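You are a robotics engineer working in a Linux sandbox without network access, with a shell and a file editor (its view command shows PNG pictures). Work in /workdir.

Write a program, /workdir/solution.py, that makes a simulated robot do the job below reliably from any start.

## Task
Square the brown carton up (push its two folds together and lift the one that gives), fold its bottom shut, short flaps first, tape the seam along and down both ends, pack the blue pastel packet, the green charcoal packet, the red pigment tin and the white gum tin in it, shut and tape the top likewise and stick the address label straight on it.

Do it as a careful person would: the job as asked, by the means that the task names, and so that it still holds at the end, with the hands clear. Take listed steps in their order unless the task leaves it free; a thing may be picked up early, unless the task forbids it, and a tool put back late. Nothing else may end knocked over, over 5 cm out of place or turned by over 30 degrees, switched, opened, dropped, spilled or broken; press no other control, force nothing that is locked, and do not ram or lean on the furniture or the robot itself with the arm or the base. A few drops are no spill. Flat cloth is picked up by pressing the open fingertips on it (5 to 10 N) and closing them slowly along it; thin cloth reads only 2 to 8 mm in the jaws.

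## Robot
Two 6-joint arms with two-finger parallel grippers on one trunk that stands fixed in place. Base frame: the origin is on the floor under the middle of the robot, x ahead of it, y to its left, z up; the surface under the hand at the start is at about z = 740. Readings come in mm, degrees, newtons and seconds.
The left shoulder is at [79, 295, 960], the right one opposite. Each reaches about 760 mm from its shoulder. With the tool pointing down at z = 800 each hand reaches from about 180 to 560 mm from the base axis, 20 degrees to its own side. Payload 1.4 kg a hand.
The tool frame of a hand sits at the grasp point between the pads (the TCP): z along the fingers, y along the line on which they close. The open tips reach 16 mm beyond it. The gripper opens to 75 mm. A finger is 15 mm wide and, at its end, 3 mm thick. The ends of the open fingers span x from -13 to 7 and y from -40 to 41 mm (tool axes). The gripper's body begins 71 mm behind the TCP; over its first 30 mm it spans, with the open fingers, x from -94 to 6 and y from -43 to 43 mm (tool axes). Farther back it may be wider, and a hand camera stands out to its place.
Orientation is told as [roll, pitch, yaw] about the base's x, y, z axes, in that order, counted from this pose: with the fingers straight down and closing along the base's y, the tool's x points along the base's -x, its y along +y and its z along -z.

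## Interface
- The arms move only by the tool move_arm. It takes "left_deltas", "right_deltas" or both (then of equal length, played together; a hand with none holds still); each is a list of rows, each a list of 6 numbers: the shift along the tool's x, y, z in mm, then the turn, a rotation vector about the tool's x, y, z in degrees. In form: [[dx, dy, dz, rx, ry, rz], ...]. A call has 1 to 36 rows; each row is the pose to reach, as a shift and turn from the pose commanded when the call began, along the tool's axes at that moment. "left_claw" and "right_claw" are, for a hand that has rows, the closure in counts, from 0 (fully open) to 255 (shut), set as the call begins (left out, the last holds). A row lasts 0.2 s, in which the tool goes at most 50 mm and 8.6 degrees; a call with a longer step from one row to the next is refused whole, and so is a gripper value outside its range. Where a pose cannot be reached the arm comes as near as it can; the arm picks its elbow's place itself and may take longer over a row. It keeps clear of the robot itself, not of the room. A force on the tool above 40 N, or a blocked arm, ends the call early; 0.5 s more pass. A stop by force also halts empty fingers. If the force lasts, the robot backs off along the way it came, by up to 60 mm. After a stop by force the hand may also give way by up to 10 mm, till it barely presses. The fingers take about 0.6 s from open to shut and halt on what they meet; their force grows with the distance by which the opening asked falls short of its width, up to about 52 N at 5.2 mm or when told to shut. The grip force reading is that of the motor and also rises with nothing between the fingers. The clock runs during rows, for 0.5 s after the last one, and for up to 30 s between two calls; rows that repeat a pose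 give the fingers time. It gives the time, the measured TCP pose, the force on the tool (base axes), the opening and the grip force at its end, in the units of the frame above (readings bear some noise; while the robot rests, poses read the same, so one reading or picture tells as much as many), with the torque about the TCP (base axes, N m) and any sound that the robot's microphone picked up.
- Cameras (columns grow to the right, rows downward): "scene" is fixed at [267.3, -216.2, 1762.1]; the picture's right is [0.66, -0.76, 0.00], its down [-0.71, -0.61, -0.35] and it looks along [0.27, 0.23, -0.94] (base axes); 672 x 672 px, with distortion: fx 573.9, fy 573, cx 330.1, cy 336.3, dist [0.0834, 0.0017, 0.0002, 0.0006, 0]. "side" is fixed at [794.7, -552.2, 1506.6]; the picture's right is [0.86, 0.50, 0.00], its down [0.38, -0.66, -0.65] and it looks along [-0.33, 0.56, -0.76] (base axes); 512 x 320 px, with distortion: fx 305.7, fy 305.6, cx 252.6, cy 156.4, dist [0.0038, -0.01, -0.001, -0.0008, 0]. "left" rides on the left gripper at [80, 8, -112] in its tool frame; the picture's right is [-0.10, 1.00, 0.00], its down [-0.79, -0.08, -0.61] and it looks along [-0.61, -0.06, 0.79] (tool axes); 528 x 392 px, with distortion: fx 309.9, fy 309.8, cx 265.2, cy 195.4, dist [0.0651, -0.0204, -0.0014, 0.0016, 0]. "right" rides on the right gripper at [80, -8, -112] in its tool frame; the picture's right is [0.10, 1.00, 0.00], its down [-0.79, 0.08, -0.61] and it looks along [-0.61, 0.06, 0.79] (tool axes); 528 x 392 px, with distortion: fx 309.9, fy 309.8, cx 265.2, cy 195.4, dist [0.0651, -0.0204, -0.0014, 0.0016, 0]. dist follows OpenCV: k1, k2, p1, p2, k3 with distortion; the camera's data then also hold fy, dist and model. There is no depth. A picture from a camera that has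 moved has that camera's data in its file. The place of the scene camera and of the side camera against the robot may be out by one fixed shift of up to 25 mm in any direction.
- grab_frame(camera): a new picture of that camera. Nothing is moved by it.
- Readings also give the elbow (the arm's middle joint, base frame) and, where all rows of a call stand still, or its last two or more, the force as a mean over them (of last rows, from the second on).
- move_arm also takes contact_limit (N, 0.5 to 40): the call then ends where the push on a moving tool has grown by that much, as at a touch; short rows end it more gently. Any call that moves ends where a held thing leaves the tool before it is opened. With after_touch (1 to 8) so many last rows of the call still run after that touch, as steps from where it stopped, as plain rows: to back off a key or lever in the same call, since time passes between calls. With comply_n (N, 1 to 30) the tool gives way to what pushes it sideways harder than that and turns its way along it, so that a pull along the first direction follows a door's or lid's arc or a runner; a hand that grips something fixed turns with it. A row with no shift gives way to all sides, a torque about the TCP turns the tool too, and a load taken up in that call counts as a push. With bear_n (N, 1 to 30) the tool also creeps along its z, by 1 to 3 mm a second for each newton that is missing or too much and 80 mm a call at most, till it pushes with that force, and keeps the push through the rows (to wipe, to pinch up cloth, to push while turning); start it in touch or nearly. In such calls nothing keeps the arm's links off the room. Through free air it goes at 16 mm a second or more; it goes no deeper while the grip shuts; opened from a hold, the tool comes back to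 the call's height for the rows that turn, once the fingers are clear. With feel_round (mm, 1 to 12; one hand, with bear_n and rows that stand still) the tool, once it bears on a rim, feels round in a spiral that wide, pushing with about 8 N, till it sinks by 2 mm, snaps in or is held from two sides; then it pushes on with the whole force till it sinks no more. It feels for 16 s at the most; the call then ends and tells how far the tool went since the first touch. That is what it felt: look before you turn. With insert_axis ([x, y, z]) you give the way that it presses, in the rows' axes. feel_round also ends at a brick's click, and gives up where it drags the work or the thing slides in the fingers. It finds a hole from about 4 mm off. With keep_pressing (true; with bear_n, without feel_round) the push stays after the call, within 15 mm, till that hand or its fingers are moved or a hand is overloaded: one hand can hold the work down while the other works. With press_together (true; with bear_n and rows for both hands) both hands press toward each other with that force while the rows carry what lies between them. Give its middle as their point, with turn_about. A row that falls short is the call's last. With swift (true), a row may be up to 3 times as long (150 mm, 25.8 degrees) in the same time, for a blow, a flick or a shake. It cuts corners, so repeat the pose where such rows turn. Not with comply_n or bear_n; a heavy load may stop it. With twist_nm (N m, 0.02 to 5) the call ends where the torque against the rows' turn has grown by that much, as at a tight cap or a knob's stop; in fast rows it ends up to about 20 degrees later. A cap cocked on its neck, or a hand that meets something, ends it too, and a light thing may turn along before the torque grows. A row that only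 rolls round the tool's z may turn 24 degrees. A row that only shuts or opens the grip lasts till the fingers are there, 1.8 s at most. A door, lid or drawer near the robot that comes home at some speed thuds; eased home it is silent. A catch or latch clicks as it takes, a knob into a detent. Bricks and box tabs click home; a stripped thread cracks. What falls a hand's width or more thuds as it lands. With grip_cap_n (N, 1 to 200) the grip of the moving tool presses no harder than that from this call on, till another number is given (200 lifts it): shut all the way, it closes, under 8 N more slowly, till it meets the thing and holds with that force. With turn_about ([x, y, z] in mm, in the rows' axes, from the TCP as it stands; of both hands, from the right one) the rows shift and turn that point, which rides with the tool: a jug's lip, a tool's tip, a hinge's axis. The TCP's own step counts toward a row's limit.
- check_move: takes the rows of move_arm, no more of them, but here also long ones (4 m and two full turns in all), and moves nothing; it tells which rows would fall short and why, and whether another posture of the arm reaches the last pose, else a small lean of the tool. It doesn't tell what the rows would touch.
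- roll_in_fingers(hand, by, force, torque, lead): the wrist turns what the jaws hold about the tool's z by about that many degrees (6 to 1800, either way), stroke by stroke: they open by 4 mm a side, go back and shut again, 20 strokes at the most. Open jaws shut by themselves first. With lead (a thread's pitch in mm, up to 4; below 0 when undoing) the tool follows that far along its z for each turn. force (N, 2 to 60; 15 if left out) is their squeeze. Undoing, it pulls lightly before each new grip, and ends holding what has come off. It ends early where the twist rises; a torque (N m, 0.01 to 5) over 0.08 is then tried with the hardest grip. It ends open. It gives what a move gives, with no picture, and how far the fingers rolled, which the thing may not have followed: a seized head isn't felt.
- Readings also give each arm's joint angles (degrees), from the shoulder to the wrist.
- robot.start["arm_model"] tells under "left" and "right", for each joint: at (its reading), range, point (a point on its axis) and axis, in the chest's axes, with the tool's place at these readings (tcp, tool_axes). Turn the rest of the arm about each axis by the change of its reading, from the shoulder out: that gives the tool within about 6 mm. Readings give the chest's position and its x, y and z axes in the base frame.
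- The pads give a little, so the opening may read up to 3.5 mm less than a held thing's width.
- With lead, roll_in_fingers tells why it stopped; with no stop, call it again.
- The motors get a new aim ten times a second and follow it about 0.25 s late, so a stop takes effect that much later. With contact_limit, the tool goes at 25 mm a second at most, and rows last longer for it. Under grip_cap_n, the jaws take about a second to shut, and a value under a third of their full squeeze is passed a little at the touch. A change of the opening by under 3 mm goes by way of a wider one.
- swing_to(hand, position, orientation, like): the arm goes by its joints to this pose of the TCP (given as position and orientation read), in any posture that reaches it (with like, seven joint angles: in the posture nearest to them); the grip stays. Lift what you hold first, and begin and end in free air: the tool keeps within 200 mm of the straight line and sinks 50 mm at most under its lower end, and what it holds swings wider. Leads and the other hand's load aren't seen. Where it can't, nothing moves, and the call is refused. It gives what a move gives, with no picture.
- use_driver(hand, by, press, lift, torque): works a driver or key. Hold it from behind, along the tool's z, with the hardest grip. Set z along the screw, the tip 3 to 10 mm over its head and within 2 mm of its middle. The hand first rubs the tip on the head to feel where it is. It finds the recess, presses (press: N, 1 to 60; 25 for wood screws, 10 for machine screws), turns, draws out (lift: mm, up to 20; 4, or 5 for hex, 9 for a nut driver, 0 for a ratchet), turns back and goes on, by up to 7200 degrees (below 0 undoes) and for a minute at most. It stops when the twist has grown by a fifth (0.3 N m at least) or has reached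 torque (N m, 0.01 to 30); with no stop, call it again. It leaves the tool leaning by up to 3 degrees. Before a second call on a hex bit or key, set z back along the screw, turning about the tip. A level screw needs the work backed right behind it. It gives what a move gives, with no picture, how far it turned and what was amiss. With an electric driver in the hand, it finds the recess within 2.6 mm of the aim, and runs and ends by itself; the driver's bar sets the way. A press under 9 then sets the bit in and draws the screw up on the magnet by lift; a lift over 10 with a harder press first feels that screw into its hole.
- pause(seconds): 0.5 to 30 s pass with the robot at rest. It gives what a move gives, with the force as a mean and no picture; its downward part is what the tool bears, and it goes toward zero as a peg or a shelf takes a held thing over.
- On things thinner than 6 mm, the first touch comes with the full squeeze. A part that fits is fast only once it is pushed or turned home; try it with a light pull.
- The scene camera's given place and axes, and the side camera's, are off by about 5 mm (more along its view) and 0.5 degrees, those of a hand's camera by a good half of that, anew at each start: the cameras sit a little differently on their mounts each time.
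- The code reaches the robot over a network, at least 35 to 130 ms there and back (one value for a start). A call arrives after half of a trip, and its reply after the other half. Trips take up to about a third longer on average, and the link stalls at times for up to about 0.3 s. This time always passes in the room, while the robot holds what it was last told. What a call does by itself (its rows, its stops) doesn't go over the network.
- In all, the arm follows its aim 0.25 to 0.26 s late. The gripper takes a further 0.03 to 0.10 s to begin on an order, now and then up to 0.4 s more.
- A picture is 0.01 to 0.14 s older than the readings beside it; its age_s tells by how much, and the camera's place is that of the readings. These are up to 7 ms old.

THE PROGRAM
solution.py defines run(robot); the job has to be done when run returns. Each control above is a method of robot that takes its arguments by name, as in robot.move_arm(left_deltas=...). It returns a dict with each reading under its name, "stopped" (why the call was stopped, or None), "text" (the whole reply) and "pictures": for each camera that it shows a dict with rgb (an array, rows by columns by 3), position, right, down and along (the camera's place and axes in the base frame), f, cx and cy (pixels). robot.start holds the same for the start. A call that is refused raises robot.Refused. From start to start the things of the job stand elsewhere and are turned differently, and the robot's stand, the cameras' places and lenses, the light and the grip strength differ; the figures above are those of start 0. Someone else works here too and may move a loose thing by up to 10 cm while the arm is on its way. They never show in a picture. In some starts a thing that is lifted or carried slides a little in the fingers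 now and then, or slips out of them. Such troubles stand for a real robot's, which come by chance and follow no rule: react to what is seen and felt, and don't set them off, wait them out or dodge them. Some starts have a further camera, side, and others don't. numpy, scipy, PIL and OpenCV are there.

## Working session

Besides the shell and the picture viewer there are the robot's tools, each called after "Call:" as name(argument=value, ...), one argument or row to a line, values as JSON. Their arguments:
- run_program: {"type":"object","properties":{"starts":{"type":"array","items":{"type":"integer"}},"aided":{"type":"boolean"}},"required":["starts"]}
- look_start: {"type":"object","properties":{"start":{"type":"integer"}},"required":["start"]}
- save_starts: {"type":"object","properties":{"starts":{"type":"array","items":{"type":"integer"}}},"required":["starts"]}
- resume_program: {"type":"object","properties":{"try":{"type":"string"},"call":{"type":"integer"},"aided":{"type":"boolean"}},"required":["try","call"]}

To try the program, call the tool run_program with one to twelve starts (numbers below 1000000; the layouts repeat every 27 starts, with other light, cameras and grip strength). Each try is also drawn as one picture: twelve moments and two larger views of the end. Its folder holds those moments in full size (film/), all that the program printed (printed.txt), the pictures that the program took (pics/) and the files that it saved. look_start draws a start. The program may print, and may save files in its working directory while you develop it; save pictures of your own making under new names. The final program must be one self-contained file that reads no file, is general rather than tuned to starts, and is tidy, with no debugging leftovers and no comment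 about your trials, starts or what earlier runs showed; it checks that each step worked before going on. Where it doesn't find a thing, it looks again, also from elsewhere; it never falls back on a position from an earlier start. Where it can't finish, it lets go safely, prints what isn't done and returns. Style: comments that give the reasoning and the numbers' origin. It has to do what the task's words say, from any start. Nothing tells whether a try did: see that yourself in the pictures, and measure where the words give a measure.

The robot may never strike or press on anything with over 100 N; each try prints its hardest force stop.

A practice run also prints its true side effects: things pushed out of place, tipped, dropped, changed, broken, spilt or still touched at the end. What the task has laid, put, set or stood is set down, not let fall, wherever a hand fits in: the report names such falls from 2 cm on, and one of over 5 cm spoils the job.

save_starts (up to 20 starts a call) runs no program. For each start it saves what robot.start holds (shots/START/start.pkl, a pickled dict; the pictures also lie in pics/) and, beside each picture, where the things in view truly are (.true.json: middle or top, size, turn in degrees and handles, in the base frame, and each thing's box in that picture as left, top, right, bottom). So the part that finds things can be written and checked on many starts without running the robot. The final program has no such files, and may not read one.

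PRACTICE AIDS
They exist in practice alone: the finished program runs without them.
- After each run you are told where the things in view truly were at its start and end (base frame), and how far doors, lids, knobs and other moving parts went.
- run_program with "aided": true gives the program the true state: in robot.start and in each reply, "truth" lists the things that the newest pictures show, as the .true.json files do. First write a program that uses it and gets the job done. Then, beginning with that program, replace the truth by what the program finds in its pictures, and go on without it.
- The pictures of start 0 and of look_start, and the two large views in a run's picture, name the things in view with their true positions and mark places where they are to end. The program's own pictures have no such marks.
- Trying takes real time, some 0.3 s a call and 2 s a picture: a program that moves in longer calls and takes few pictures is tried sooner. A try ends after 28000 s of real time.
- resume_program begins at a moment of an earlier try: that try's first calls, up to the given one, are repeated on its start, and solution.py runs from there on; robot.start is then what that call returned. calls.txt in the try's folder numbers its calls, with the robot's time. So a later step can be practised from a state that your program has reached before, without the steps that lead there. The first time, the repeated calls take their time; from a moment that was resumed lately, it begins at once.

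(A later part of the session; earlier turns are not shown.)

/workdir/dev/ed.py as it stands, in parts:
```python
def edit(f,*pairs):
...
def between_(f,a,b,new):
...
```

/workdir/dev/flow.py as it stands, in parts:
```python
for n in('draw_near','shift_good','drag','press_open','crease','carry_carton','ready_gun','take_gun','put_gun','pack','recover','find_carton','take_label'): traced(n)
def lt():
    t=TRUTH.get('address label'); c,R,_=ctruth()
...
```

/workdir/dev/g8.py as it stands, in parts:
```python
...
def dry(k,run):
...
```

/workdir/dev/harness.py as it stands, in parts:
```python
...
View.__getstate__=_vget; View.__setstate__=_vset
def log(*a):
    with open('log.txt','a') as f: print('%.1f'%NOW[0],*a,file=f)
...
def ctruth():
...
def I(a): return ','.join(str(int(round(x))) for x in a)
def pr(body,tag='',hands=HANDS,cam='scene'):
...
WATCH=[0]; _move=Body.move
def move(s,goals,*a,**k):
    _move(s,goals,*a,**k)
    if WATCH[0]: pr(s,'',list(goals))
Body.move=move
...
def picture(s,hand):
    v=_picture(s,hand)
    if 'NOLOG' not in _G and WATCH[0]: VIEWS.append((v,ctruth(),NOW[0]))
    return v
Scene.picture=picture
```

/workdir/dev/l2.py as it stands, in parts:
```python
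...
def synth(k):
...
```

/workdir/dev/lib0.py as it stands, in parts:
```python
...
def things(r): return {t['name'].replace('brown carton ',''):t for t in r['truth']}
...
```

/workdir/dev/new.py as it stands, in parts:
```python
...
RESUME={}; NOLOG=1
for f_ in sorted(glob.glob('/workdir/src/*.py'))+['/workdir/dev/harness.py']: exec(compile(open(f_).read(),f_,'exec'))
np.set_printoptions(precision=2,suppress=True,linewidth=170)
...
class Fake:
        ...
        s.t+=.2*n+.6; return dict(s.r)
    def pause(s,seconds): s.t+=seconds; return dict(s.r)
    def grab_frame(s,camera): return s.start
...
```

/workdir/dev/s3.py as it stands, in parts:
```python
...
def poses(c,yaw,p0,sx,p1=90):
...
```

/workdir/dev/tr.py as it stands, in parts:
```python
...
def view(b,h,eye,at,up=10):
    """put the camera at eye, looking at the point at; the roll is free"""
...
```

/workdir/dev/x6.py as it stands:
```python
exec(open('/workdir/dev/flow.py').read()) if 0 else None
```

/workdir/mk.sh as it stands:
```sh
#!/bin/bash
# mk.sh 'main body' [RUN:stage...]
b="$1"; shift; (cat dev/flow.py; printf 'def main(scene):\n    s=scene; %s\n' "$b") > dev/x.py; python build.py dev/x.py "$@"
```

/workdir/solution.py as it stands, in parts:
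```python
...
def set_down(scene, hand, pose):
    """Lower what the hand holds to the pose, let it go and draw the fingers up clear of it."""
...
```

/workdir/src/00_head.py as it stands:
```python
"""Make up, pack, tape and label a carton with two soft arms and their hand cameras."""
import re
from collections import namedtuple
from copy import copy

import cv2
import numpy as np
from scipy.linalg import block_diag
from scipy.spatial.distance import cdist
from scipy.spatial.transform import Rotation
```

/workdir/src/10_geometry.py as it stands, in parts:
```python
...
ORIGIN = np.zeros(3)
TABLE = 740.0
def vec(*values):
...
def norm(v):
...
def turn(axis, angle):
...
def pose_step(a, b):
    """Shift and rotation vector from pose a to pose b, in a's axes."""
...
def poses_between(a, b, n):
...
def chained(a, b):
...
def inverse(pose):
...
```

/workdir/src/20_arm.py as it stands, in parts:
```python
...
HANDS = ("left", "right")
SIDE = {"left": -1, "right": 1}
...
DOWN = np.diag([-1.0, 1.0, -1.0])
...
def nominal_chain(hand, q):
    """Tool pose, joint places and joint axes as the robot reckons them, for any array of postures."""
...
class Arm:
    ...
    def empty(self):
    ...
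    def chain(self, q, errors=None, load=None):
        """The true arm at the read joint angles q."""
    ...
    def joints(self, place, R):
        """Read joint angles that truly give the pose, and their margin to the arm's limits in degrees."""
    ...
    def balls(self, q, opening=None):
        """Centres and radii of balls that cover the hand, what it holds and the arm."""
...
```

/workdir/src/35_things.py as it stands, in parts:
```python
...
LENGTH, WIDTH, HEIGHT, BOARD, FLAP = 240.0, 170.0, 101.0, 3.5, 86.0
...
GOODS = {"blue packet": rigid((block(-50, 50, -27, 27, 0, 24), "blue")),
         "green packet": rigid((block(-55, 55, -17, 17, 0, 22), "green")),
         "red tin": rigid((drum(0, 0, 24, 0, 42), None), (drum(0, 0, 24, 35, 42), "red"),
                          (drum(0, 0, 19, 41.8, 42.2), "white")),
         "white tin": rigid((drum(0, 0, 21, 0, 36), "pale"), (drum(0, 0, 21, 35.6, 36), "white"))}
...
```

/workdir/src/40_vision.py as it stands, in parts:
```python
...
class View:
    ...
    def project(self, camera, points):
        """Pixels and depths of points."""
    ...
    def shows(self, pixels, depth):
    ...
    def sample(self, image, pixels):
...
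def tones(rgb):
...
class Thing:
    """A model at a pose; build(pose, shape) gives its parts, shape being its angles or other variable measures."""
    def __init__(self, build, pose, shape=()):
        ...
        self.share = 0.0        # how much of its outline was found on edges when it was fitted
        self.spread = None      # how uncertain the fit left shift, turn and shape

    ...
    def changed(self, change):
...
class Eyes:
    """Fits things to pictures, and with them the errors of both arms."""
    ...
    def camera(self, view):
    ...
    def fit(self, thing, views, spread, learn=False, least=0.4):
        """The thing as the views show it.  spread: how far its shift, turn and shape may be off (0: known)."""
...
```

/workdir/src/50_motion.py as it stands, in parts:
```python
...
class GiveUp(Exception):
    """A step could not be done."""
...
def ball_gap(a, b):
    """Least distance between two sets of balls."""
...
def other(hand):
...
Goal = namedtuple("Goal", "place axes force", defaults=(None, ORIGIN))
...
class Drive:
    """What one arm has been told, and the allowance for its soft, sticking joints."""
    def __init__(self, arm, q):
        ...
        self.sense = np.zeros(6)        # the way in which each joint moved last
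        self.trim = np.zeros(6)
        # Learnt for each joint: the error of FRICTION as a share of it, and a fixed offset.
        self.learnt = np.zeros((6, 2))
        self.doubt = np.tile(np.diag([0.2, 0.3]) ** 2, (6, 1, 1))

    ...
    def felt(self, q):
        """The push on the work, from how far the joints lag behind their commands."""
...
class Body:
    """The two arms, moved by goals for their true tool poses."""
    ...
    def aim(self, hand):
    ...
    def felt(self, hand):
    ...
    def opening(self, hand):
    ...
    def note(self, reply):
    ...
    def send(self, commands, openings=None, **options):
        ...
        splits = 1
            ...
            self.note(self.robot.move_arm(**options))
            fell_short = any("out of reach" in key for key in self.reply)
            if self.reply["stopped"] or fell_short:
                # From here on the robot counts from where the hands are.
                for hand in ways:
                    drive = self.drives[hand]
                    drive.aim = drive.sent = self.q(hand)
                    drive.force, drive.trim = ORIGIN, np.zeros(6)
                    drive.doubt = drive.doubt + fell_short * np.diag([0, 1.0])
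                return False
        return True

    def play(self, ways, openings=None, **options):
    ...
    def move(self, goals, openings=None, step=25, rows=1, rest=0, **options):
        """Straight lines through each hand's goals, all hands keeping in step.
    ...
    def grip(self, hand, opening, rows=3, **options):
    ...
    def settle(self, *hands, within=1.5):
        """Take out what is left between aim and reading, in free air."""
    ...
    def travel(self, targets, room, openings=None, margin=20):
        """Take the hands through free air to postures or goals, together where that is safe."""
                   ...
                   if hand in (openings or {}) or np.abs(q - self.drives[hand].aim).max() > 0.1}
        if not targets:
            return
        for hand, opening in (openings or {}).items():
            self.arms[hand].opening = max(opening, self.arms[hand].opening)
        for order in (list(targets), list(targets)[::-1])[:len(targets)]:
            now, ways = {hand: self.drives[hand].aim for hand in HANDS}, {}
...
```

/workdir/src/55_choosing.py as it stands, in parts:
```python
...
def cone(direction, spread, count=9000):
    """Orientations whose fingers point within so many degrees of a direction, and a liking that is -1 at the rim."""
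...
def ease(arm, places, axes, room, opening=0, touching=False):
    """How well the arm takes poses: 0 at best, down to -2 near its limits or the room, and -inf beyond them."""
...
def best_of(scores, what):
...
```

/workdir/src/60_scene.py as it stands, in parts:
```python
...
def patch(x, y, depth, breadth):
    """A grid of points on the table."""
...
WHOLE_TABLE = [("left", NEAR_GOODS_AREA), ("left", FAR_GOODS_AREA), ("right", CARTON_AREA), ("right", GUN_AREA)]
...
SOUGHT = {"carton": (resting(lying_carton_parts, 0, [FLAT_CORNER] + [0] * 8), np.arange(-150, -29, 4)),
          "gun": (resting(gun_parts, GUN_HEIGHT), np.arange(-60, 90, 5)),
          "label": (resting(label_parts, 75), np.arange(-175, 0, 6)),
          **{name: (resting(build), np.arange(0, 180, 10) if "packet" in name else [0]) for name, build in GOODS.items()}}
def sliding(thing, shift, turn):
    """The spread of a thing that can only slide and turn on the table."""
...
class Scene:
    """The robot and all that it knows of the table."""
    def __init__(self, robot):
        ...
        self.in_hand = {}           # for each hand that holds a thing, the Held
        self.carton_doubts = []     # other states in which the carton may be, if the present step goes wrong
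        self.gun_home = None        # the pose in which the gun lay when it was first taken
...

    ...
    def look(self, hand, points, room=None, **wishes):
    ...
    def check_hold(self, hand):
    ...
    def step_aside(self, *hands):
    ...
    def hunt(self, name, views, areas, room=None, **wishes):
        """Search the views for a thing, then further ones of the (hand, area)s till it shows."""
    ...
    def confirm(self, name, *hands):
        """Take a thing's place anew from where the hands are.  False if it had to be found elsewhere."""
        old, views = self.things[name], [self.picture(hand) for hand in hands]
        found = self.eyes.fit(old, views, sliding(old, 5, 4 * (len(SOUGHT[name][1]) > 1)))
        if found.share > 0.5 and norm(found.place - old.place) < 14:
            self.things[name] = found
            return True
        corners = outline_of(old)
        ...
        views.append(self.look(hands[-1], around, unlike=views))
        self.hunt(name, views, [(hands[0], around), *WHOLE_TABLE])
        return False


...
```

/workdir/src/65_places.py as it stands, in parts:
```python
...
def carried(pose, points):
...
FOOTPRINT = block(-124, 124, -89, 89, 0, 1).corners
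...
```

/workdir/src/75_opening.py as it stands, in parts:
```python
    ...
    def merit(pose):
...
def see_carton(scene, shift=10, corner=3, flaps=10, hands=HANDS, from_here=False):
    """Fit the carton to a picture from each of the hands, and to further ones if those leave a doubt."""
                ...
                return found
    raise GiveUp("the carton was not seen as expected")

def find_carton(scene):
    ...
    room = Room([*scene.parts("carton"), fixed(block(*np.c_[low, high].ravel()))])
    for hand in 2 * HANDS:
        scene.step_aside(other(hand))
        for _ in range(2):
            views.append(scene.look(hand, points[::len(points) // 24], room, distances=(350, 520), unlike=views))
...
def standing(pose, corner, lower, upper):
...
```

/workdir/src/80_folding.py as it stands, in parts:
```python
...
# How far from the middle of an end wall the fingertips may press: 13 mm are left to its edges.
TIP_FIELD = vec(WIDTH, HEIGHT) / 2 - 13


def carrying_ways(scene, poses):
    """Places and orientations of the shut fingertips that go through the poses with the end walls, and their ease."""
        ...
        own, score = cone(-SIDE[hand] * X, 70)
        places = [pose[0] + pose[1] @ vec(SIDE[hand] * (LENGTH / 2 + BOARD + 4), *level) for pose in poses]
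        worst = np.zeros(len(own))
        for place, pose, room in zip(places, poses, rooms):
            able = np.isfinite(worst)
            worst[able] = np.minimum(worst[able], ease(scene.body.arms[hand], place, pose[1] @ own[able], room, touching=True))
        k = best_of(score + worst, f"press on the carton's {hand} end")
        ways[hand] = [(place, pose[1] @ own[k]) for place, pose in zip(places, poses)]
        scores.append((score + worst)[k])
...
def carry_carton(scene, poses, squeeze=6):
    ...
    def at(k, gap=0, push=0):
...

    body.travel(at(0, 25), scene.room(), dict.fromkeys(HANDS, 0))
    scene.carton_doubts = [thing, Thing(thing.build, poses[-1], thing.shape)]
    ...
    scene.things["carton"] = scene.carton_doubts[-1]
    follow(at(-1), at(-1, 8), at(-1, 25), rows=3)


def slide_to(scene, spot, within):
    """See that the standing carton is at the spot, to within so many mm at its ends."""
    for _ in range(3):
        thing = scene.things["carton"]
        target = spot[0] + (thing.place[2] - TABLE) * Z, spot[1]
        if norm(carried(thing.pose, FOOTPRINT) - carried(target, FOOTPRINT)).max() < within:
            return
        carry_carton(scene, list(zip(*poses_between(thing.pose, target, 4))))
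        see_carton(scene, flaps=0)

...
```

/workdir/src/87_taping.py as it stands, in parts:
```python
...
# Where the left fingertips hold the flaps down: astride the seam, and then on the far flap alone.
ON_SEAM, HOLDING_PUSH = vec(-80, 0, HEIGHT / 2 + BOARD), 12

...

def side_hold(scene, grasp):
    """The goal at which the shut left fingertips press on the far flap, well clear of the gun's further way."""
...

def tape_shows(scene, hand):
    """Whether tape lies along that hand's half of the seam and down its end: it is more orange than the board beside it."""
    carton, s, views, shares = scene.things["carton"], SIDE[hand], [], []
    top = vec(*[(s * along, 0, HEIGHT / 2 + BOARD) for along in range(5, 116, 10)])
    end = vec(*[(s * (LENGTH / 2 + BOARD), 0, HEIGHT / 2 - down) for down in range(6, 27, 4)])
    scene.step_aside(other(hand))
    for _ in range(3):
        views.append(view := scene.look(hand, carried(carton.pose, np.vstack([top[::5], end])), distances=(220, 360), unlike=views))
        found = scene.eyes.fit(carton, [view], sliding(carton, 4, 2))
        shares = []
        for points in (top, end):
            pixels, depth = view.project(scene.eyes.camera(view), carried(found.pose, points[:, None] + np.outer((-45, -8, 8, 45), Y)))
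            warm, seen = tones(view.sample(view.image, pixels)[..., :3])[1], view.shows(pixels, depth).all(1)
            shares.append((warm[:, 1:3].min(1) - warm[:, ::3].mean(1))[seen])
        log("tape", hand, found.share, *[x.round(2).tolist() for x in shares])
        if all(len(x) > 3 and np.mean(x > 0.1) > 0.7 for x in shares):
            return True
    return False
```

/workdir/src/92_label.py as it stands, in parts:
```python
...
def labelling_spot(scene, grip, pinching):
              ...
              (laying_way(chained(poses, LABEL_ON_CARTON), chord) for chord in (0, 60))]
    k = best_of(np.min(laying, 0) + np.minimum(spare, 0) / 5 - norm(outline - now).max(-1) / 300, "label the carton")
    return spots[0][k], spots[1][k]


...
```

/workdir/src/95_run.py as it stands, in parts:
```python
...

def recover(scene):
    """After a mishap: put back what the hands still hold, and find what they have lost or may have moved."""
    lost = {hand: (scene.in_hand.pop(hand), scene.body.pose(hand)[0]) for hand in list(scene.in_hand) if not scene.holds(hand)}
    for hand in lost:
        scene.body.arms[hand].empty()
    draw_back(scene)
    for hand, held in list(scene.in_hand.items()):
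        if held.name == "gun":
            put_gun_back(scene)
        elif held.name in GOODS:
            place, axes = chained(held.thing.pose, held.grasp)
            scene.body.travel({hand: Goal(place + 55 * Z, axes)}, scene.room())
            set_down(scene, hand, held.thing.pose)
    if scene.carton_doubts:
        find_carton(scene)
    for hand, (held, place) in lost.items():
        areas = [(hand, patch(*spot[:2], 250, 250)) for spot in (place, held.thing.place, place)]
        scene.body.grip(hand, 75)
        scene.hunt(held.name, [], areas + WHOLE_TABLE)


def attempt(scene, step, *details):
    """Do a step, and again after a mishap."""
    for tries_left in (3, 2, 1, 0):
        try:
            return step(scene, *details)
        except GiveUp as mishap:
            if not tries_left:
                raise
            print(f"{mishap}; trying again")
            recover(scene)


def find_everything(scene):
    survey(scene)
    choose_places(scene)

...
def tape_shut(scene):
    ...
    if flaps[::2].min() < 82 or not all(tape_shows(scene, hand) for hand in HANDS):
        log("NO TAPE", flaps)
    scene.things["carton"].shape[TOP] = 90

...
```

```bash
cd /workdir && cat dev/ed.py && cat > /tmp/e1.py <<'E'
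exec(open('/workdir/dev/ed.py').read())
edit('50_motion.py',
("""        self.trim = np.zeros(6)
        # Learnt""","""        self.trim = np.zeros(6)
        self.sure = True                # whether the robot is known to count from the same command
        # Learnt"""),
("""            fell_short = any("out of reach" in key for key in self.reply)
            if self.reply["stopped"] or fell_short:
                # From here on the robot counts from where the hands are.
                for hand in ways:
                    drive = self.drives[hand]
                    drive.aim = drive.sent = self.q(hand)
                    drive.force, drive.trim = ORIGIN, np.zeros(6)
                    drive.doubt = drive.doubt + fell_short * np.diag([0, 1.0])
                return False
        return True
""","""            if self.reply["stopped"] or any("out of reach" in key for key in self.reply):
                # From here on the robot counts from about where the hands are.
                for hand, drive in self.drives.items():
                    drive.sure = False
                    if hand in ways:
                        drive.aim = drive.sent = self.q(hand)
                        drive.force, drive.trim = ORIGIN, np.zeros(6)
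                return False
        return True

    def agree(self, hand):
        \"\"\"Rows count from the last command, which a stop leaves in doubt.  A swing is given outright and ends that.\"\"\"
        drive = self.drives[hand]
        place, axes = nominal_chain(hand, drive.sent)[:2]
        angles = Rotation.from_matrix(axes @ DOWN).as_euler("xyz", degrees=True)
        with suppress(self.robot.Refused):
            self.note(self.robot.swing_to(hand=hand, position=place.tolist(), orientation=angles.tolist(),
                                          like=np.insert(drive.sent, 2, 0).tolist()))
            drive.sure = not self.reply["stopped"]

    def allowed(self, hand, goals):
        \"\"\"Whether the robot would take a hand through the goals, with the other arm standing as it does.\"\"\"
        drive = copy(self.drives[hand])
        places, axes, forces = map(np.array, zip(*goals))
        commands = drive.commands(self.arms[hand].joints(places, axes)[0], forces)
        rows = pose_step(nominal_chain(hand, drive.sent), nominal_chain(hand, commands))
        return "other arm" not in self.robot.check_move(**{hand + "_deltas": rows.tolist()})["text"]
"""),
("""        if not targets:
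            return
        for hand, opening""","""        for hand in targets:
            if not self.drives[hand].sure:
                self.agree(hand)
        if not targets:
            return
        for hand, opening"""))
edit('00_head.py',("from copy import copy","from contextlib import suppress\nfrom copy import copy"))
edit('40_vision.py',("""        self.spread = None      # how""","""        self.faint = False      # whether it has been missed in a picture although it was there
        self.spread = None      # how"""))
edit('60_scene.py',
("""        found = self.eyes.fit(old, views, sliding(old, 5, 4 * (len(SOUGHT[name][1]) > 1)))
        if found.share > 0.5 and norm(found.place - old.place) < 14:
            self.things[name] = found
            return True""","""        least = 0.25 if old.faint else 0.5
        found = self.eyes.fit(old, views, sliding(old, 5, 4 * (len(SOUGHT[name][1]) > 1)), least=0.8 * least)
        if found.share > least and norm(found.place - old.place) < 14:
            self.things[name], found.faint = found, old.faint
            return True"""),
("""*WHOLE_TABLE])
        return False""","""*WHOLE_TABLE])
        self.things[name].faint = norm(self.things[name].place - old.place) < 14
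        return False"""),
("False if it had to be found elsewhere.","False if it had to be looked for from elsewhere."),
("""        self.carton_doubts = [] ""","""        self.lost = {}              # for each hand that has lost a thing, the Held and where the hand was
        self.carton_doubts = [] """))
edit('75_opening.py',
("""    raise GiveUp("the carton was not seen as expected")""","""    scene.carton_doubts = scene.carton_doubts or [old]
    raise GiveUp("the carton was not seen as expected")"""),
("""    for hand in 2 * HANDS:
        scene.step_aside(other(hand))
        for _ in range(2):""","""    for hand in 2 * HANDS:
        scene.step_aside(*HANDS)
        for _ in range(2):"""))
edit('80_folding.py',
("""        places = [pose[0] + pose[1] @ vec(SIDE[hand] * (LENGTH / 2 + BOARD + 4), *level) for pose in poses]
        worst = np.zeros(len(own))
        for place, pose, room in zip(places, poses, rooms):
            able = np.isfinite(worst)
            worst[able] = np.minimum(worst[able], ease(scene.body.arms[hand], place, pose[1] @ own[able], room, touching=True))
""","""        places = [pose[0] + pose[1] @ vec(SIDE[hand] * (LENGTH / 2 + BOARD + 4), *level) for pose in poses]
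        worst = np.zeros(len(own))
        for k, gap in [(0, STAND_OFF), (-1, STAND_OFF), *[(k, 0) for k in range(len(poses))]]:
            able, axes = np.isfinite(worst), poses[k][1]
            worst[able] = np.minimum(worst[able], ease(scene.body.arms[hand], places[k] + SIDE[hand] * gap * axes[:, 0],
                                                       axes @ own[able], rooms[k], touching=True))
"""),
("""TIP_FIELD = vec(WIDTH, HEIGHT) / 2 - 13
""","""TIP_FIELD = vec(WIDTH, HEIGHT) / 2 - 13
# How far from the walls they begin and end.
STAND_OFF = 22
"""),
("at(0, 25), scene.room()","at(0, STAND_OFF), scene.room()"),("at(-1, 8), at(-1, 25)","at(-1, 8), at(-1, STAND_OFF)"),
("""def slide_to(scene, spot, within):""","""def sliding_poses(thing, spot):
    return list(zip(*poses_between(thing.pose, (spot[0] + (thing.place[2] - TABLE) * Z, spot[1]), 4)))


def slide_to(scene, spot, within):"""),
("""        thing = scene.things["carton"]
        target = spot[0] + (thing.place[2] - TABLE) * Z, spot[1]
        if norm(carried(thing.pose, FOOTPRINT) - carried(target, FOOTPRINT)).max() < within:
            return
        carry_carton(scene, list(zip(*poses_between(thing.pose, target, 4))))
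""","""        poses = sliding_poses(scene.things["carton"], spot)
        if norm(carried(poses[0], FOOTPRINT) - carried(poses[-1], FOOTPRINT)).max() < within:
            return
        carry_carton(scene, poses)
"""))
edit('92_label.py',
("""    k = best_of(np.min(laying, 0) + np.minimum(spare, 0) / 5 - norm(outline - now).max(-1) / 300, "label the carton")
    return spots[0][k], spots[1][k]
""","""    merit = np.min(laying, 0) + np.minimum(spare, 0) / 5 - norm(outline - now).max(-1) / 300
    while True:
        k, = best_of(merit, "label the carton")
        with suppress(GiveUp):
            if k == 0 or carrying_ways(scene, sliding_poses(carton, (spots[0][k], spots[1][k]))):
                return spots[0][k], spots[1][k]
        merit[norm(outline - outline[k]).max(-1) < 25] = -np.inf
"""))
between_('87_taping.py','def side_hold','def tape_shows','''def side_holds(scene, grasp):
    """Goals at which the shut left fingertips press on the far flap, clear of the gun's further way.

    The best comes first; each further one leaves more room between the right hand and the left arm.
    """
    left, right, pose = *scene.body.arms.values(), scene.things["carton"].pose
    postures = np.array([right.joints(*roller_goal(pose, key, grasp)[:2])[0] for key in (FIRST_HALF[-1], *SECOND_HALF, CUT)])
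    gunners, wrists = [right.balls(q) for q in postures], right.chain(postures)
    (axes, liking), alongs = cone(-Z, 76, 4000), np.arange(-90, 40, 30)
    places = carried(pose, vec(*[(along, 65, ON_SEAM[2]) for along in alongs]))
    # Held down near its middle, the carton is the least apt to turn.
    scores = np.array([ease(left, place, axes, scene.room(), touching=True) + liking / 2 - abs(along) / 150
                       for place, along in zip(places, alongs)])
    elbow_room = np.zeros(scores.shape)
    for place, score, room in zip(places, scores, elbow_room):
        able = np.isfinite(score)
        q, raised = (left.joints(place + up * Z, axes[able])[0] for up in (0, 25))
        down = left.balls(q, 0)
        gaps = np.min([ball_gap(left.balls(raised, 0), gunners[0]), *[ball_gap(down, gunner) for gunner in gunners]], 0)
        room[able] = cdist(left.chain(q).points[:, 2], wrists.place + wrists.axes @ vec(-44, 0, -81)).min(1)
        # The robot keeps a hand some 170 mm from the other arm's elbow.
        score[able] += np.where(gaps > 8, np.minimum(gaps / 12, 3) + np.minimum(room[able] - 200, 0) / 20, -np.inf)
    while True:
        i, k = best_of(scores, "hold the carton beside the gun")
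        yield Goal(places[i], axes[k], -HOLDING_PUSH * Z)
        scores[elbow_room < elbow_room[i, k] + 10] = -np.inf


def tape_seam(scene):
    """Run tape up the right end, along the seam and down the left end, and cut it."""
    body, arm = scene.body, scene.body.arms["right"]
    fetch_gun(scene)

    def roller(*keys):
        return [roller_goal(scene.things["carton"].pose, key, grasp) for key in keys]

    def roll(key, hold):
        """Go on to a key.  Gives the roller's place in the carton's axes."""
        goal, = roller(key)
        # The left hand takes up much of the roller's push, which the table's friction alone would barely hold.
        body.move({"right": goal, "left": hold._replace(force=hold.force - goal.force * vec(0.6, 0.6, 0.5))}, step=8, rows=4)
        scene.check_hold("right")
        if not key.push and not key.lift:
            body.settle("right", within=4)
        return carried(inverse(scene.things["carton"].pose), body.pose("right")[0])[0]

    def check_on_seam(place):
        if abs(place[1]) > 18 or abs(place[2] - FIRST_HALF[-1].height) > 14:
            raise GiveUp("the roller is not on the seam")

    def let_go(hold):
        body.move({"left": [Goal(hold.place + 5 * Z), Goal(hold.place + 40 * Z)]}, rows=2)

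    grasp = TAPING_GRASP
    body.travel({"right": roller(RollerKey(170, 130, -10, 0, 0))[0]}, scene.room())
    scene.check_hold("right")
    grasp = true_grasp(scene)
    scene.in_hand["right"] = scene.in_hand["right"]._replace(grasp=grasp)
    holding_gun(arm, grasp)
    carton = see_carton(scene, hands=("left", "left"))

    holds = seam_holds(carton.pose)
    hold = Goal(*holds[best_of([ease(body.arms["left"], place[None], axes[None], scene.room("carton"), 75)[0]
                                for place, axes in holds], "hold the seam")[0]], -HOLDING_PUSH * Z)
    body.travel({"left": Goal(hold.place + 80 * Z, hold.axes)}, scene.room(), {"left": 75})
    body.settle("left")
    scene.carton_doubts = [carton, folded(carton, LONG, 90)]
    body.move({"left": [Goal(hold.place + 42 * Z), Goal(hold.place + 20 * Z, None, -5 * Z), hold]}, rows=3)
    scene.things["carton"] = scene.carton_doubts[-1]

    body.move({"right": roller(RollerKey(175, 60, -15, 0, 0), FIRST_HALF[0])}, step=15)
    body.settle("right")
    body.heard.clear()
    for key in FIRST_HALF[1:]:
        place = roll(key, hold)
        if key.push:
            # The roller feels where the end wall really is.
            slid = min(0, place[0] - key.along + 3) * scene.things["carton"].axes[:, 0]
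            scene.things["carton"] = scene.things["carton"].changed(np.r_[slid, np.zeros(12)])
        if key.lift:
            check_on_seam(place)

    # While the roller keeps the flaps down, the left hand looks at the carton again and gets out of the gun's way.
    let_go(hold)
    carton = see_carton(scene, 8, 0, 0, ("left",))
    scene.carton_doubts = [carton]
    check_on_seam(carried(inverse(carton.pose), body.pose("right")[0])[0])
    body.grip("left", 0)
    for hold in side_holds(scene, grasp):
        body.travel({"left": Goal(hold.place + 25 * Z, hold.axes)}, scene.room())
        body.move({"left": [Goal(hold.place + 4 * Z), hold._replace(force=0.8 * hold.force)]}, rows=3)
        if body.allowed("right", roller(*SECOND_HALF, CUT, CLEAR)):
            break
        let_go(hold)
    for key in SECOND_HALF:
        roll(key, hold)
    for lean in (CUT.lean, CUT.lean - 10, CUT.lean - 20):
        if "snap" not in body.heard:
            roll(CUT._replace(lean=lean), hold)
    roll(CLEAR, hold)
    let_go(hold)
    put_gun_back(scene)


''')
s=open('/workdir/src/87_taping.py').read(); s=s[:s.index('def tape_shows')]+'''def tape_shows(scene, hand):
    """Whether tape lies along that hand's half of the seam and down its end: it is more orange than the board beside it."""
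    carton, s, views = scene.things["carton"], SIDE[hand], []
    points = vec(*[(s * along, 0, HEIGHT / 2 + BOARD) for along in range(5, 116, 10)],
                 *[(s * (LENGTH / 2 + BOARD), 0, HEIGHT / 2 - down) for down in range(6, 27, 4)])
    taped = np.zeros(len(points), bool)
    scene.step_aside(other(hand))
    for _ in range(4):
        views.append(view := scene.look(hand, carried(carton.pose, points[~taped]), distances=(220, 360), unlike=views))
        found = scene.eyes.fit(carton, [view], sliding(carton, 4, 2))
        pixels, depth = view.project(scene.eyes.camera(view), carried(found.pose, points[:, None] + np.outer((-45, -8, 8, 45), Y)))
        warm = tones(view.sample(view.image, pixels)[..., :3])[1]
        # The tape's redness stands out by about 0.5.
        taped |= view.shows(pixels, depth).all(1) & (warm[:, 1:3].min(1) - warm[:, ::3].mean(1) > 0.2)
        if min(taped[:12].mean(), taped[12:].mean()) > 0.8:
            return True
    return False
'''
s=s.replace("HOLDING_PUSH = vec(-80, 0, HEIGHT / 2 + BOARD), 12","HOLDING_PUSH = vec(-80, 0, HEIGHT / 2 + BOARD), 15")
open('/workdir/src/87_taping.py','w').write(s)
between_('95_run.py','def recover','def find_everything','''def recover(scene):
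    """After a mishap: put back what the hands still hold, and find what they have lost or may have moved."""
    for hand in [hand for hand in scene.in_hand if not scene.holds(hand)]:
        scene.lost[hand] = scene.in_hand.pop(hand), scene.body.pose(hand)[0]
        scene.body.arms[hand].empty()
    draw_back(scene)
    for hand, held in list(scene.in_hand.items()):
        if held.name == "gun":
            put_gun_back(scene)
        elif held.name in GOODS:
            place, axes = chained(held.thing.pose, held.grasp)
            scene.body.travel({hand: Goal(place + 55 * Z, axes)}, scene.room())
            set_down(scene, hand, held.thing.pose)
    if scene.carton_doubts:
        find_carton(scene)
    for hand, (held, place) in list(scene.lost.items()):
        areas = [(hand, patch(*spot[:2], 250, 250)) for spot in (place, held.thing.place, place)]
        scene.body.grip(hand, 75)
        scene.hunt(held.name, [], areas + WHOLE_TABLE)
        del scene.lost[hand]


def attempt(scene, step, *details):
    """Do a step, and again after a mishap."""
    for count in range(4):
        try:
            if count:
                recover(scene)
            return step(scene, *details)
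        except GiveUp as mishap:
            if count == 3:
                raise
            print(f"{mishap}; trying again")


''')
edit('95_run.py',("""        log("NO TAPE", flaps)
""","""        raise GiveUp("the tape does not show all along the seam and down both ends")
"""))
E
python /tmp/e1.py && cat dev/g8.py && cat dev/l2.py | head -30
```

```text
def edit(f,*pairs):
    p='/workdir/src/'+f; s=open(p).read()
    for a,b in pairs:
        assert s.count(a)>=1,(f,a); s=s.replace(a,b)
    open(p,'w').write(s)
def between_(f,a,b,new):
    p='/workdir/src/'+f; s=open(p).read(); i=s.index(a); j=s.index(b,i) if b else len(s); open(p,'w').write(s[:i]+new+s[j:])
__name__='x'; exec(open('/workdir/dev/l2.py').read())
# whole job on an ideal robot
def fit(s,t,*a,**k): t.share=1; return t
Eyes.fit=fit; Scene.picture=lambda s,h:s.first_views[h]; Scene.holds=lambda s,h:True; log=lambda *a:None
def dry(k,run):
    f=Fake(k); s=ck(run,'00',f)
    for h in HANDS: f.cmd[h]=s.body.drives[h].sent
    f.r=dict(s.body.reply); s.in_hand={}; s.carton_doubts=[]
    global stand_up; _m=Fake.move_arm
    def mv(s,**k):
        r=_m(s,**k)
        for h in HANDS: r[h+'_opening']=max(r[h+'_opening'],2)
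        return r
    Fake.move_arm=mv
    for name,step in JOB[1:]:
        t=time.time(); attempt(s,step); print(name,round(f.t),round(time.time()-t),end='; ')
    return s
s=dry(0,'056_start0'); s.carton_doubts=[s.things['carton']]; recover(s)
exec(open('/workdir/dev/new.py').read())
L=pickle.load(open('/workdir/dev/layouts.pkl','rb'))
def synth(k):
    d=L[k]; s=Scene(Fake(0)); s.edges=d['edges']; P=lambda n:on_table(*d[n][0],d[n][1])
    s.things['card']=Thing(card_parts,P('card')); s.things['feeder']=Thing(feeder_parts,P('feeder')); s.things['label']=Thing(label_parts,chained(P('feeder'),LABEL_ON_FEEDER))
    s.things['gun']=Thing(gun_parts,(P('gun')[0]+29*Z,P('gun')[1])); return s
if __name__=='__main__':
  def fit(s,t,*a,**k): t.share=1; return t
  Eyes.fit=fit; Scene.picture=lambda s,h:s.first_views[h]; _c=choose_pinch
  def choose_pinch(s):
    g,a=_c(s); print('skew %d %d'%(heading(g[:,2])-90,a),end=' '); return g,a
  for k in L:
    try:
        s=synth(k); s.step_aside(*HANDS); s.things['carton']=standing(choose_taping_spot(s,(90,90)),90,(90,90),(90,90)); print(k,end=': '); stick_label(s); c=s.things['carton']; print('ok',I(c.place[:2]),round(heading(c.axes[:,0])),end='; ')
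    except (GiveUp,KeyError) as e: print(repr(e))
```

```bash
cd /workdir && cat >> dev/harness.py <<'E'
_send=Body.send
def send(s,commands,*a,**k):
    r=_send(s,commands,*a,**k)
    if 'NOLOG' not in _G:
        f=sys._getframe(1); names=[]
        while f and len(names)<2:
            if f.f_code.co_name not in('play','move','g','follow','send'): names.append(f.f_code.co_name)
            f=f.f_back
        with open('moves.txt','a') as o: print('%.1f'%NOW[0],'<'.join(names),*['%s %s e %s F %s ft %s o %.0f;'%(h[0].upper(),I(s.pose(h)[0]),I(s.pose(h)[0]-s.aim(h).place),I(s.felt(h)),I(s.reply[h+'_ft_force']),s.opening(h)) for h in commands],file=o)
    return r
Body.send=send
E
python - <<'E'
s=open('/workdir/dev/harness.py').read()
s=s.replace("    if 'NOLOG' not in _G and WATCH[0]: VIEWS.append((v,ctruth(),NOW[0]))\n","")
s=s.replace("if WATCH[0]: pr(s,'',list(goals))","if WATCH[0] and sys._getframe(1).f_code.co_name in WATCH[0]: pr(s,'',list(goals))")
s=s.replace("def log(*a):","def log(*a):",1)
open('/workdir/dev/harness.py','w').write(s)
s=open('/workdir/dev/flow.py').read()
s=s.replace("def lt():","WATCH[0]=('roll',)\n_ag=Body.agree\ndef agree(s,h):\n    a=s.q(h); _ag(s,h); log('agree',h,s.drives[h].sure,s.q(h)-a,s.q(h)-s.drives[h].aim)\nBody.agree=agree\n_al=Body.allowed\ndef allowed(s,h,g):\n    r=_al(s,h,g); log('allowed',r,s.q('left').round()); return r\nBody.allowed=allowed\ndef lt():",1)
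open('/workdir/dev/flow.py','w').write(s)
s=open('/workdir/dev/new.py').read()
s=s.replace("    def pause(s","    def check_move(s,**k): return {'text':''}\n    def swing_to(s,**k): return dict(s.r)\n    def pause(s")
open('/workdir/dev/new.py','w').write(s)
s=open('/workdir/dev/g8.py').read()
s=s.replace("def dry(","_q=Body.q; Body.q=lambda s,h:s.drives[h].aim if hasattr(s,'drives') else _q(s,h); tape_shows=lambda *a:True\ndef dry(").replace("s.in_hand={};","s.in_hand={}; s.lost={}; Drive.sure=True; Thing.faint=False;").replace("'056_start0'","'057_start1'")
open('/workdir/dev/g8.py','w').write(s)
E
(timeout 500 python dev/g8.py > /tmp/g8.txt 2>&1 &) ; timeout 500 python dev/l2.py 2>&1 | tail -5; cat /tmp/g8.txt; nproc
```

```text
0: skew 0 15 ok 480,-80 -40; 1: skew 0 5 ok 480,-155 -40; 2: skew 0 15 ok 480,-65 -42; 3: skew 0 15 ok 480,-125 -40; 4: skew 0 20 ok 450,-95 -60; 5: skew 0 5 ok 510,-185 -50; 6: skew 0 15 ok 480,-125 -40; 7: skew 0 15 ok 495,-110 -40; 8: skew 0 10 ok 465,-95 -40; 9: skew 0 5 GiveUp('no free way for the left and right hand')
10: skew 0 10 ok 435,-110 -40; 11: skew 0 10 ok 480,-65 -42; 12: skew 0 5 ok 420,-230 -40; 13: skew 0 5 ok 360,-260 -90; 14: skew 0 10 ok 435,-155 -40; 15: skew 0 10 ok 480,-95 -40; 16: skew 0 15 ok 480,-65 -42; 17: skew 0 5 ok 495,-215 -60; 18: skew 0 10 ok 375,-275 -90; 19: skew 0 5 ok 510,-215 -60; 20: skew 0 5 ok 435,-185 -40; 21: skew 0 5 ok 495,-200 -70; 22: skew 0 10 ok 480,-125 -40; 23: skew 0 5 ok 420,-275 -80; 24: skew 0 15 ok 480,-65 -42; 25: skew 0 10 ok 450,-170 -60; 26: skew 0 5 GiveUp('no free way for the left and right hand')
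clear the table 55 2; square the carton up 105 1; stand the carton up 127 1; fold the short bottom flaps 159 4; fold the long bottom flaps 209 3; tape the bottom 333 3; turn the carton over 408 2; pack the goods 536 1; fold the short top flaps 567 4; fold the long top flaps 618 3; tape the top 714 2; put the gun back 733 0; stick the label on 875 2; 2
```

```bash
cd /workdir && cat > dev/l3.py <<'E'
__name__='x'; exec(open('/workdir/dev/l2.py').read())
def fit(s,t,*a,**k): t.share=1; return t
Eyes.fit=fit; Scene.picture=lambda s,h:s.first_views[h]
_t=Body.travel
def travel(s,targets,room,*a,**k):
    try: return _t(s,targets,room,*a,**k)
    except GiveUp:
        T={h:s.arms[h].joints(*t[:2])[0] if isinstance(t,Goal) else t for h,t in targets.items()}
        for h,q in T.items(): print(h,q.round(),'now',s.drives[h].aim.round(),'room',room.gaps(*s.arms[h].balls(q)).min().round(),room.gaps(*s.arms[h].balls(q)).argmin(),'shut',room.gaps(*s.arms[h].balls(q,0)).min().round(),s.arms[h].opening)
        print([f.name for f in traceback.extract_stack()][-5:]); raise
Body.travel=travel
for k in (9,26):
    try:
        s=synth(k); s.step_aside(*HANDS); s.things['carton']=standing(choose_taping_spot(s,(90,90)),90,(90,90),(90,90)); print(k,s.things['carton'].place,s.things['feeder'].place); stick_label(s)
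    except GiveUp as e: print(e)
E
python dev/l3.py
```

```text
9 [470. -80. 794.] [710.75  22.38 740.  ]
left [ 28.  26. 145. -49.  62.   1.] now [-50. -12.  95.  55.  90.   0.] room 24.0 1 shut 25.0 75.0
right [ -6.  67.  58.  61.  47. 105.] now [-50. -12.  95.  55.  90.   0.] room -4.0 8 shut 22.0 75.0
['stick_label', 'take_label', 'slide_to', 'carry_carton', 'travel']
no free way for the left and right hand
26 [470. -95. 794.] [654.73 -31.03 740.  ]
left [ 29.  42. 150. -77.  71.  82.] now [-50. -12.  95.  55.  90.   0.] room 10.0 0 shut 24.0 75.0
right [ -5.  70.  47.  63.  27. -77.] now [-50. -12.  95.  55.  90.   0.] room -4.0 5 shut 20.0 75.0
['stick_label', 'take_label', 'slide_to', 'carry_carton', 'travel']
no free way for the left and right hand
```

```bash
cd /workdir && cat > /tmp/e2.py <<'E'
exec(open('/workdir/dev/ed.py').read())
edit('50_motion.py',("""            self.arms[hand].opening = max(opening, self.arms[hand].opening)
""","""            if opening < self.arms[hand].opening - 30:
                self.grip(hand, opening, rows=1)
            self.arms[hand].opening = max(opening, self.arms[hand].opening)
"""))
E
python /tmp/e2.py; python dev/l3.py; ./mk.sh "stages(s)"
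```

```text
9 [470. -80. 794.] [710.75  22.38 740.  ]
26 [470. -95. 794.] [654.73 -31.03 740.  ]
```

Call:
run_program(
  starts=[1,4,6,7,8,9,10,11,12,13,14,15],
  aided=true,
)

```text
start 1: the program ran to its end; ended at 1238 s after 702 calls; force stops 1, the hardest at 40 N; side effects: parcel label is still touched; picture: runs/060_start1/film.png
truly, at the start (base frame, mm): blue pastel packet middle [464.0, 185.0, 752.0], turned -95.0 degrees; brown carton inside top [460.0, -115.0, 828.0], turned -90.0 degrees; green charcoal packet middle [363.0, 136.0, 751.0], turned -60.0 degrees; red pigment tin middle [548.0, 47.0, 761.0], turned -84.0 degrees; white gum tin middle [572.0, 182.0, 758.0], turned 19.0 degrees; address label middle [670.0, 105.0, 815.0], turned -90.0 degrees; brown carton left bottom flap middle [415.0, -80.0, 749.0], turned to 0.0 degrees (shut 90.0, open 0.0); brown carton front bottom flap middle [411.0, -115.0, 742.0], turned to 0.0 degrees (shut 90.0, open 0.0); brown carton back bottom flap middle [411.0, -285.0, 752.0], turned to 0.0 degrees (shut 90.0, open 0.0); brown carton left wall middle [505.0, -80.0, 749.0], turned to 2.0 degrees (shut 90.0, open 0.0); brown carton right bottom flap middle [415.0, -320.0, 745.0], turned to -0.0 degrees (shut 90.0, open 0.0); brown carton back wall middle [505.0, -285.0, 752.0], turned to 178.0 degrees (shut 90.0, open 0.0); brown carton right wall middle [505.0, -320.0, 745.0], turned to 2.0 degrees (shut 90.0, open 0.0); brown carton left top flap middle [595.0, -80.0, 749.0], turned to 0.0 degrees (shut 90.0, open 0.0); brown carton front top flap middle [599.0, -115.0, 742.0], turned to 0.0 degrees (shut 90.0, open 0.0); brown carton back top flap middle [599.0, -285.0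, 752.0], turned to 0.0 degrees (shut 90.0, open 0.0)
truly, at the end (base frame, mm): brown carton middle [656.0, -182.0, 792.0], turned -44.0 degrees; blue pastel packet middle [635.0, -232.0, 758.0], turned 137.0 degrees; brown carton inside top [596.0, -244.0, 748.0], turned -44.0 degrees; green charcoal packet middle [536.0, -219.0, 758.0], turned -41.0 degrees; red pigment tin middle [581.0, -150.0, 771.0], turned -143.0 degrees; white gum tin middle [540.0, -172.0, 768.0], turned 47.0 degrees; address label middle [509.0, -210.0, 947.0], turned -130.0 degrees; brown carton left top flap middle [542.0, -190.0, 832.0], turned to 99.6 degrees (shut 90.0, open 0.0); brown carton left wall middle [511.0, -162.0, 793.0], turned to 87.7 degrees (shut 90.0, open 0.0); brown carton back top flap middle [570.0, -280.0, 843.0], turned to 90.0 degrees (shut 90.0, open 0.0); brown carton front top flap middle [626.0, -213.0, 843.0], turned to 90.4 degrees (shut 90.0, open 0.0); brown carton back wall middle [540.0, -311.0, 793.0], turned to 92.3 degrees (shut 90.0, open 0.0); brown carton left bottom flap middle [543.0, -191.0, 746.0], turned to 89.7 degrees (shut 90.0, open 0.0); brown carton right top flap middle [654.0, -303.0, 833.0], turned to 98.8 degrees (shut 90.0, open 0.0); brown carton back bottom flap middle [570.0, -280.0, 742.0], turned to 89.9 degrees (shut 90.0, open 0.0); brown carton front bottom flap middle [626.0, -213.0, 742.0], turned to 89.9 degrees (shut 90.0, open 0.0)
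truly, parts that move: brown carton left bottom flap turns from 90 (shut) to 0 (open) degrees: 0 at the start, 0 to 164.8 on the way, 89.7 at the end; brown carton front bottom flap turns from 90 (shut) to 0 (open) degrees: 0 at the start, -0.2 to 90.5 on the way, 89.9 at the end; brown carton back bottom flap turns from 90 (shut) to 0 (open) degrees: 0 at the start, -23.2 to 90.5 on the way, 89.9 at the end; brown carton left wall turns from 90 (shut) to 0 (open) degrees: 2 at the start, 2 to 135 on the way, 87.7 at the end; brown carton right bottom flap turns from 90 (shut) to 0 (open) degrees: -0 at the start, -0 to 165.8 on the way, 89.7 at the end; brown carton back wall turns from 90 (shut) to 0 (open) degrees: 178 at the start, 45 to 178 on the way, 92.3 at the end; brown carton right wall turns from 90 (shut) to 0 (open) degrees: 2 at the start, 2 to 135 on the way, 87.7 at the end; brown carton left top flap turns from 90 (shut) to 0 (open) degrees: 0 at the start, 0 to 165.8 on the way, 99.6 at the end
a move was stopped: stopped in row 22 (right hand): the force on the tool passed its limit at 40 N (the readings are from after the stop); the commanded pose is now the measured one; trying again
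no free way for the left hand; trying again
a move through free air was stopped; trying again
FAILED at 1237.6 <run_path>.GiveUp: the carton was not seen as expected

start 4: the program ran to its end; ended at 1547 s after 831 calls; force stops 0; side effects: none; picture: runs/060_start4/film.png
truly, at the start (base frame, mm): brown carton middle [355.0, -145.0, 742.0], turned -89.0 degrees; blue pastel packet middle [486.0, 71.0, 752.0], turned -93.0 degrees; brown carton inside top [310.0, -146.0, 828.0], turned -89.0 degrees; green charcoal packet middle [288.0, 132.0, 751.0], turned 124.0 degrees; red pigment tin middle [557.0, -44.0, 761.0], turned 37.0 degrees; white gum tin middle [394.0, 92.0, 758.0], turned -105.0 degrees; address label middle [606.0, 139.0, 815.0], turned -104.0 degrees; brown carton left wall middle [354.0, -110.0, 749.0], turned to 2.0 degrees (shut 90.0, open 0.0); brown carton back wall middle [359.0, -314.0, 752.0], turned to 178.0 degrees (shut 90.0, open 0.0); brown carton front bottom flap middle [261.0, -147.0, 742.0], turned to 0.0 degrees (shut 90.0, open 0.0); brown carton left bottom flap middle [264.0, -111.0, 749.0], turned to 0.0 degrees (shut 90.0, open 0.0); brown carton back bottom flap middle [265.0, -316.0, 752.0], turned to 0.0 degrees (shut 90.0, open 0.0); brown carton front top flap middle [449.0, -143.0, 742.0], turned to 0.0 degrees (shut 90.0, open 0.0); brown carton left top flap middle [444.0, -108.0, 749.0], turned to 0.0 degrees (shut 90.0, open 0.0); brown carton right wall middle [359.0, -350.0, 745.0], turned to 2.0 degrees (shut 90.0, open 0.0); brown carton back top flap middle [452.0, -312.0, 752.0], turned to 0.0 degrees (shut 90.0, open 0.0)
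truly, at the end (base frame, mm): brown carton middle [489.0, 2.0, 792.0], turned -36.0 degrees; blue pastel packet middle [471.0, -51.0, 758.0], turned -33.0 degrees; brown carton inside top [439.0, -68.0, 748.0], turned -36.0 degrees; green charcoal packet middle [442.0, -103.0, 757.0], turned 145.0 degrees; red pigment tin middle [456.0, -39.0, 790.0], turned 0.0 degrees; white gum tin middle [424.0, -101.0, 785.0], turned -142.0 degrees; address label middle [418.0, -100.0, 845.0], turned -124.0 degrees; brown carton left top flap middle [377.0, -22.0, 829.0], turned to 104.1 degrees (shut 90.0, open 0.0); brown carton front top flap middle [464.0, -33.0, 843.0], turned to 89.9 degrees (shut 90.0, open 0.0); brown carton back top flap middle [418.0, -107.0, 843.0], turned to 89.9 degrees (shut 90.0, open 0.0); brown carton left wall middle [342.0, 1.0, 792.0], turned to 88.1 degrees (shut 90.0, open 0.0); brown carton left bottom flap middle [378.0, -23.0, 748.0], turned to 93.6 degrees (shut 90.0, open 0.0); brown carton back wall middle [392.0, -142.0, 792.0], turned to 91.9 degrees (shut 90.0, open 0.0); brown carton right top flap middle [504.0, -117.0, 839.0], turned to 89.7 degrees (shut 90.0, open 0.0); brown carton front bottom flap middle [464.0, -33.0, 742.0], turned to 90.0 degrees (shut 90.0, open 0.0); brown carton back bottom flap middle [418.0, -107.0, 742.0], turned to 90.0 degrees (shut 90.0, open 0.0)
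truly, parts that move: brown carton left wall turns from 90 (shut) to 0 (open) degrees: 2 at the start, 2 to 135 on the way, 88.1 at the end; brown carton back wall turns from 90 (shut) to 0 (open) degrees: 178 at the start, 45 to 178 on the way, 91.9 at the end; brown carton front bottom flap turns from 90 (shut) to 0 (open) degrees: 0 at the start, -0.6 to 90.5 on the way, 90 at the end; brown carton left bottom flap turns from 90 (shut) to 0 (open) degrees: 0 at the start, 0 to 166.6 on the way, 93.6 at the end; brown carton back bottom flap turns from 90 (shut) to 0 (open) degrees: 0 at the start, -30.8 to 90.5 on the way, 90 at the end; brown carton front top flap turns from 90 (shut) to 0 (open) degrees: 0 at the start, -0.9 to 90.3 on the way, 89.9 at the end; brown carton left top flap turns from 90 (shut) to 0 (open) degrees: 0 at the start, 0 to 172 on the way, 104.1 at the end; brown carton right wall turns from 90 (shut) to 0 (open) degrees: 2 at the start, 2 to 135 on the way, 88.1 at the end
the tape does not show all along the seam and down both ends; trying again
the carton was not seen as expected; trying again

start 6: the program ran to its end; ended at 1519 s after 807 calls; force stops 0; side effects: none; picture: runs/060_start6/film.png
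truly, at the start (base frame, mm): brown carton middle [455.0, -65.0, 742.0], turned -90.0 degrees; blue pastel packet middle [427.0, 185.0, 752.0], turned 106.0 degrees; brown carton inside top [410.0, -65.0, 828.0], turned -90.0 degrees; green charcoal packet middle [335.0, 150.0, 751.0], turned -94.0 degrees; red pigment tin middle [531.0, 276.0, 761.0], turned -90.0 degrees; white gum tin middle [603.0, 266.0, 758.0], turned -108.0 degrees; address label middle [620.0, 155.0, 815.0], turned -90.0 degrees; brown carton left bottom flap middle [365.0, -30.0, 749.0], turned to 0.0 degrees (shut 90.0, open 0.0); brown carton front bottom flap middle [361.0, -65.0, 742.0], turned to 0.0 degrees (shut 90.0, open 0.0); brown carton back bottom flap middle [361.0, -235.0, 752.0], turned to 0.0 degrees (shut 90.0, open 0.0); brown carton left wall middle [455.0, -30.0, 749.0], turned to 2.0 degrees (shut 90.0, open 0.0); brown carton right bottom flap middle [365.0, -270.0, 745.0], turned to -0.0 degrees (shut 90.0, open 0.0); brown carton back wall middle [455.0, -235.0, 752.0], turned to 178.0 degrees (shut 90.0, open 0.0); label feeder middle [646.0, 155.0, 777.0], turned -90.0 degrees; brown carton right wall middle [455.0, -270.0, 745.0], turned to 2.0 degrees (shut 90.0, open 0.0); brown carton left top flap middle [545.0, -30.0, 749.0], turned to 0.0 degrees (shut 90.0, open 0.0)
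truly, at the end (base frame, mm): brown carton middle [520.0, -46.0, 792.0], turned -41.0 degrees; blue pastel packet middle [497.0, -97.0, 758.0], turned 142.0 degrees; brown carton inside top [463.0, -111.0, 748.0], turned -41.0 degrees; green charcoal packet middle [460.0, -150.0, 757.0], turned -39.0 degrees; red pigment tin middle [488.0, -91.0, 790.0], turned -132.0 degrees; white gum tin middle [450.0, -141.0, 786.0], turned -149.0 degrees; address label middle [439.0, -143.0, 845.0], turned -130.0 degrees; brown carton left top flap middle [406.0, -60.0, 830.0], turned to 101.9 degrees (shut 90.0, open 0.0); brown carton back top flap middle [439.0, -148.0, 843.0], turned to 90.0 degrees (shut 90.0, open 0.0); brown carton left wall middle [373.0, -33.0, 792.0], turned to 88.1 degrees (shut 90.0, open 0.0); brown carton front top flap middle [492.0, -79.0, 843.0], turned to 90.1 degrees (shut 90.0, open 0.0); brown carton back wall middle [410.0, -181.0, 792.0], turned to 91.9 degrees (shut 90.0, open 0.0); brown carton left bottom flap middle [407.0, -61.0, 748.0], turned to 93.3 degrees (shut 90.0, open 0.0); brown carton right top flap middle [524.0, -166.0, 839.0], turned to 89.9 degrees (shut 90.0, open 0.0); brown carton back bottom flap middle [439.0, -148.0, 742.0], turned to 90.0 degrees (shut 90.0, open 0.0); brown carton front bottom flap middle [492.0, -79.0, 742.0], turned to 90.0 degrees (shut 90.0, open 0.0)
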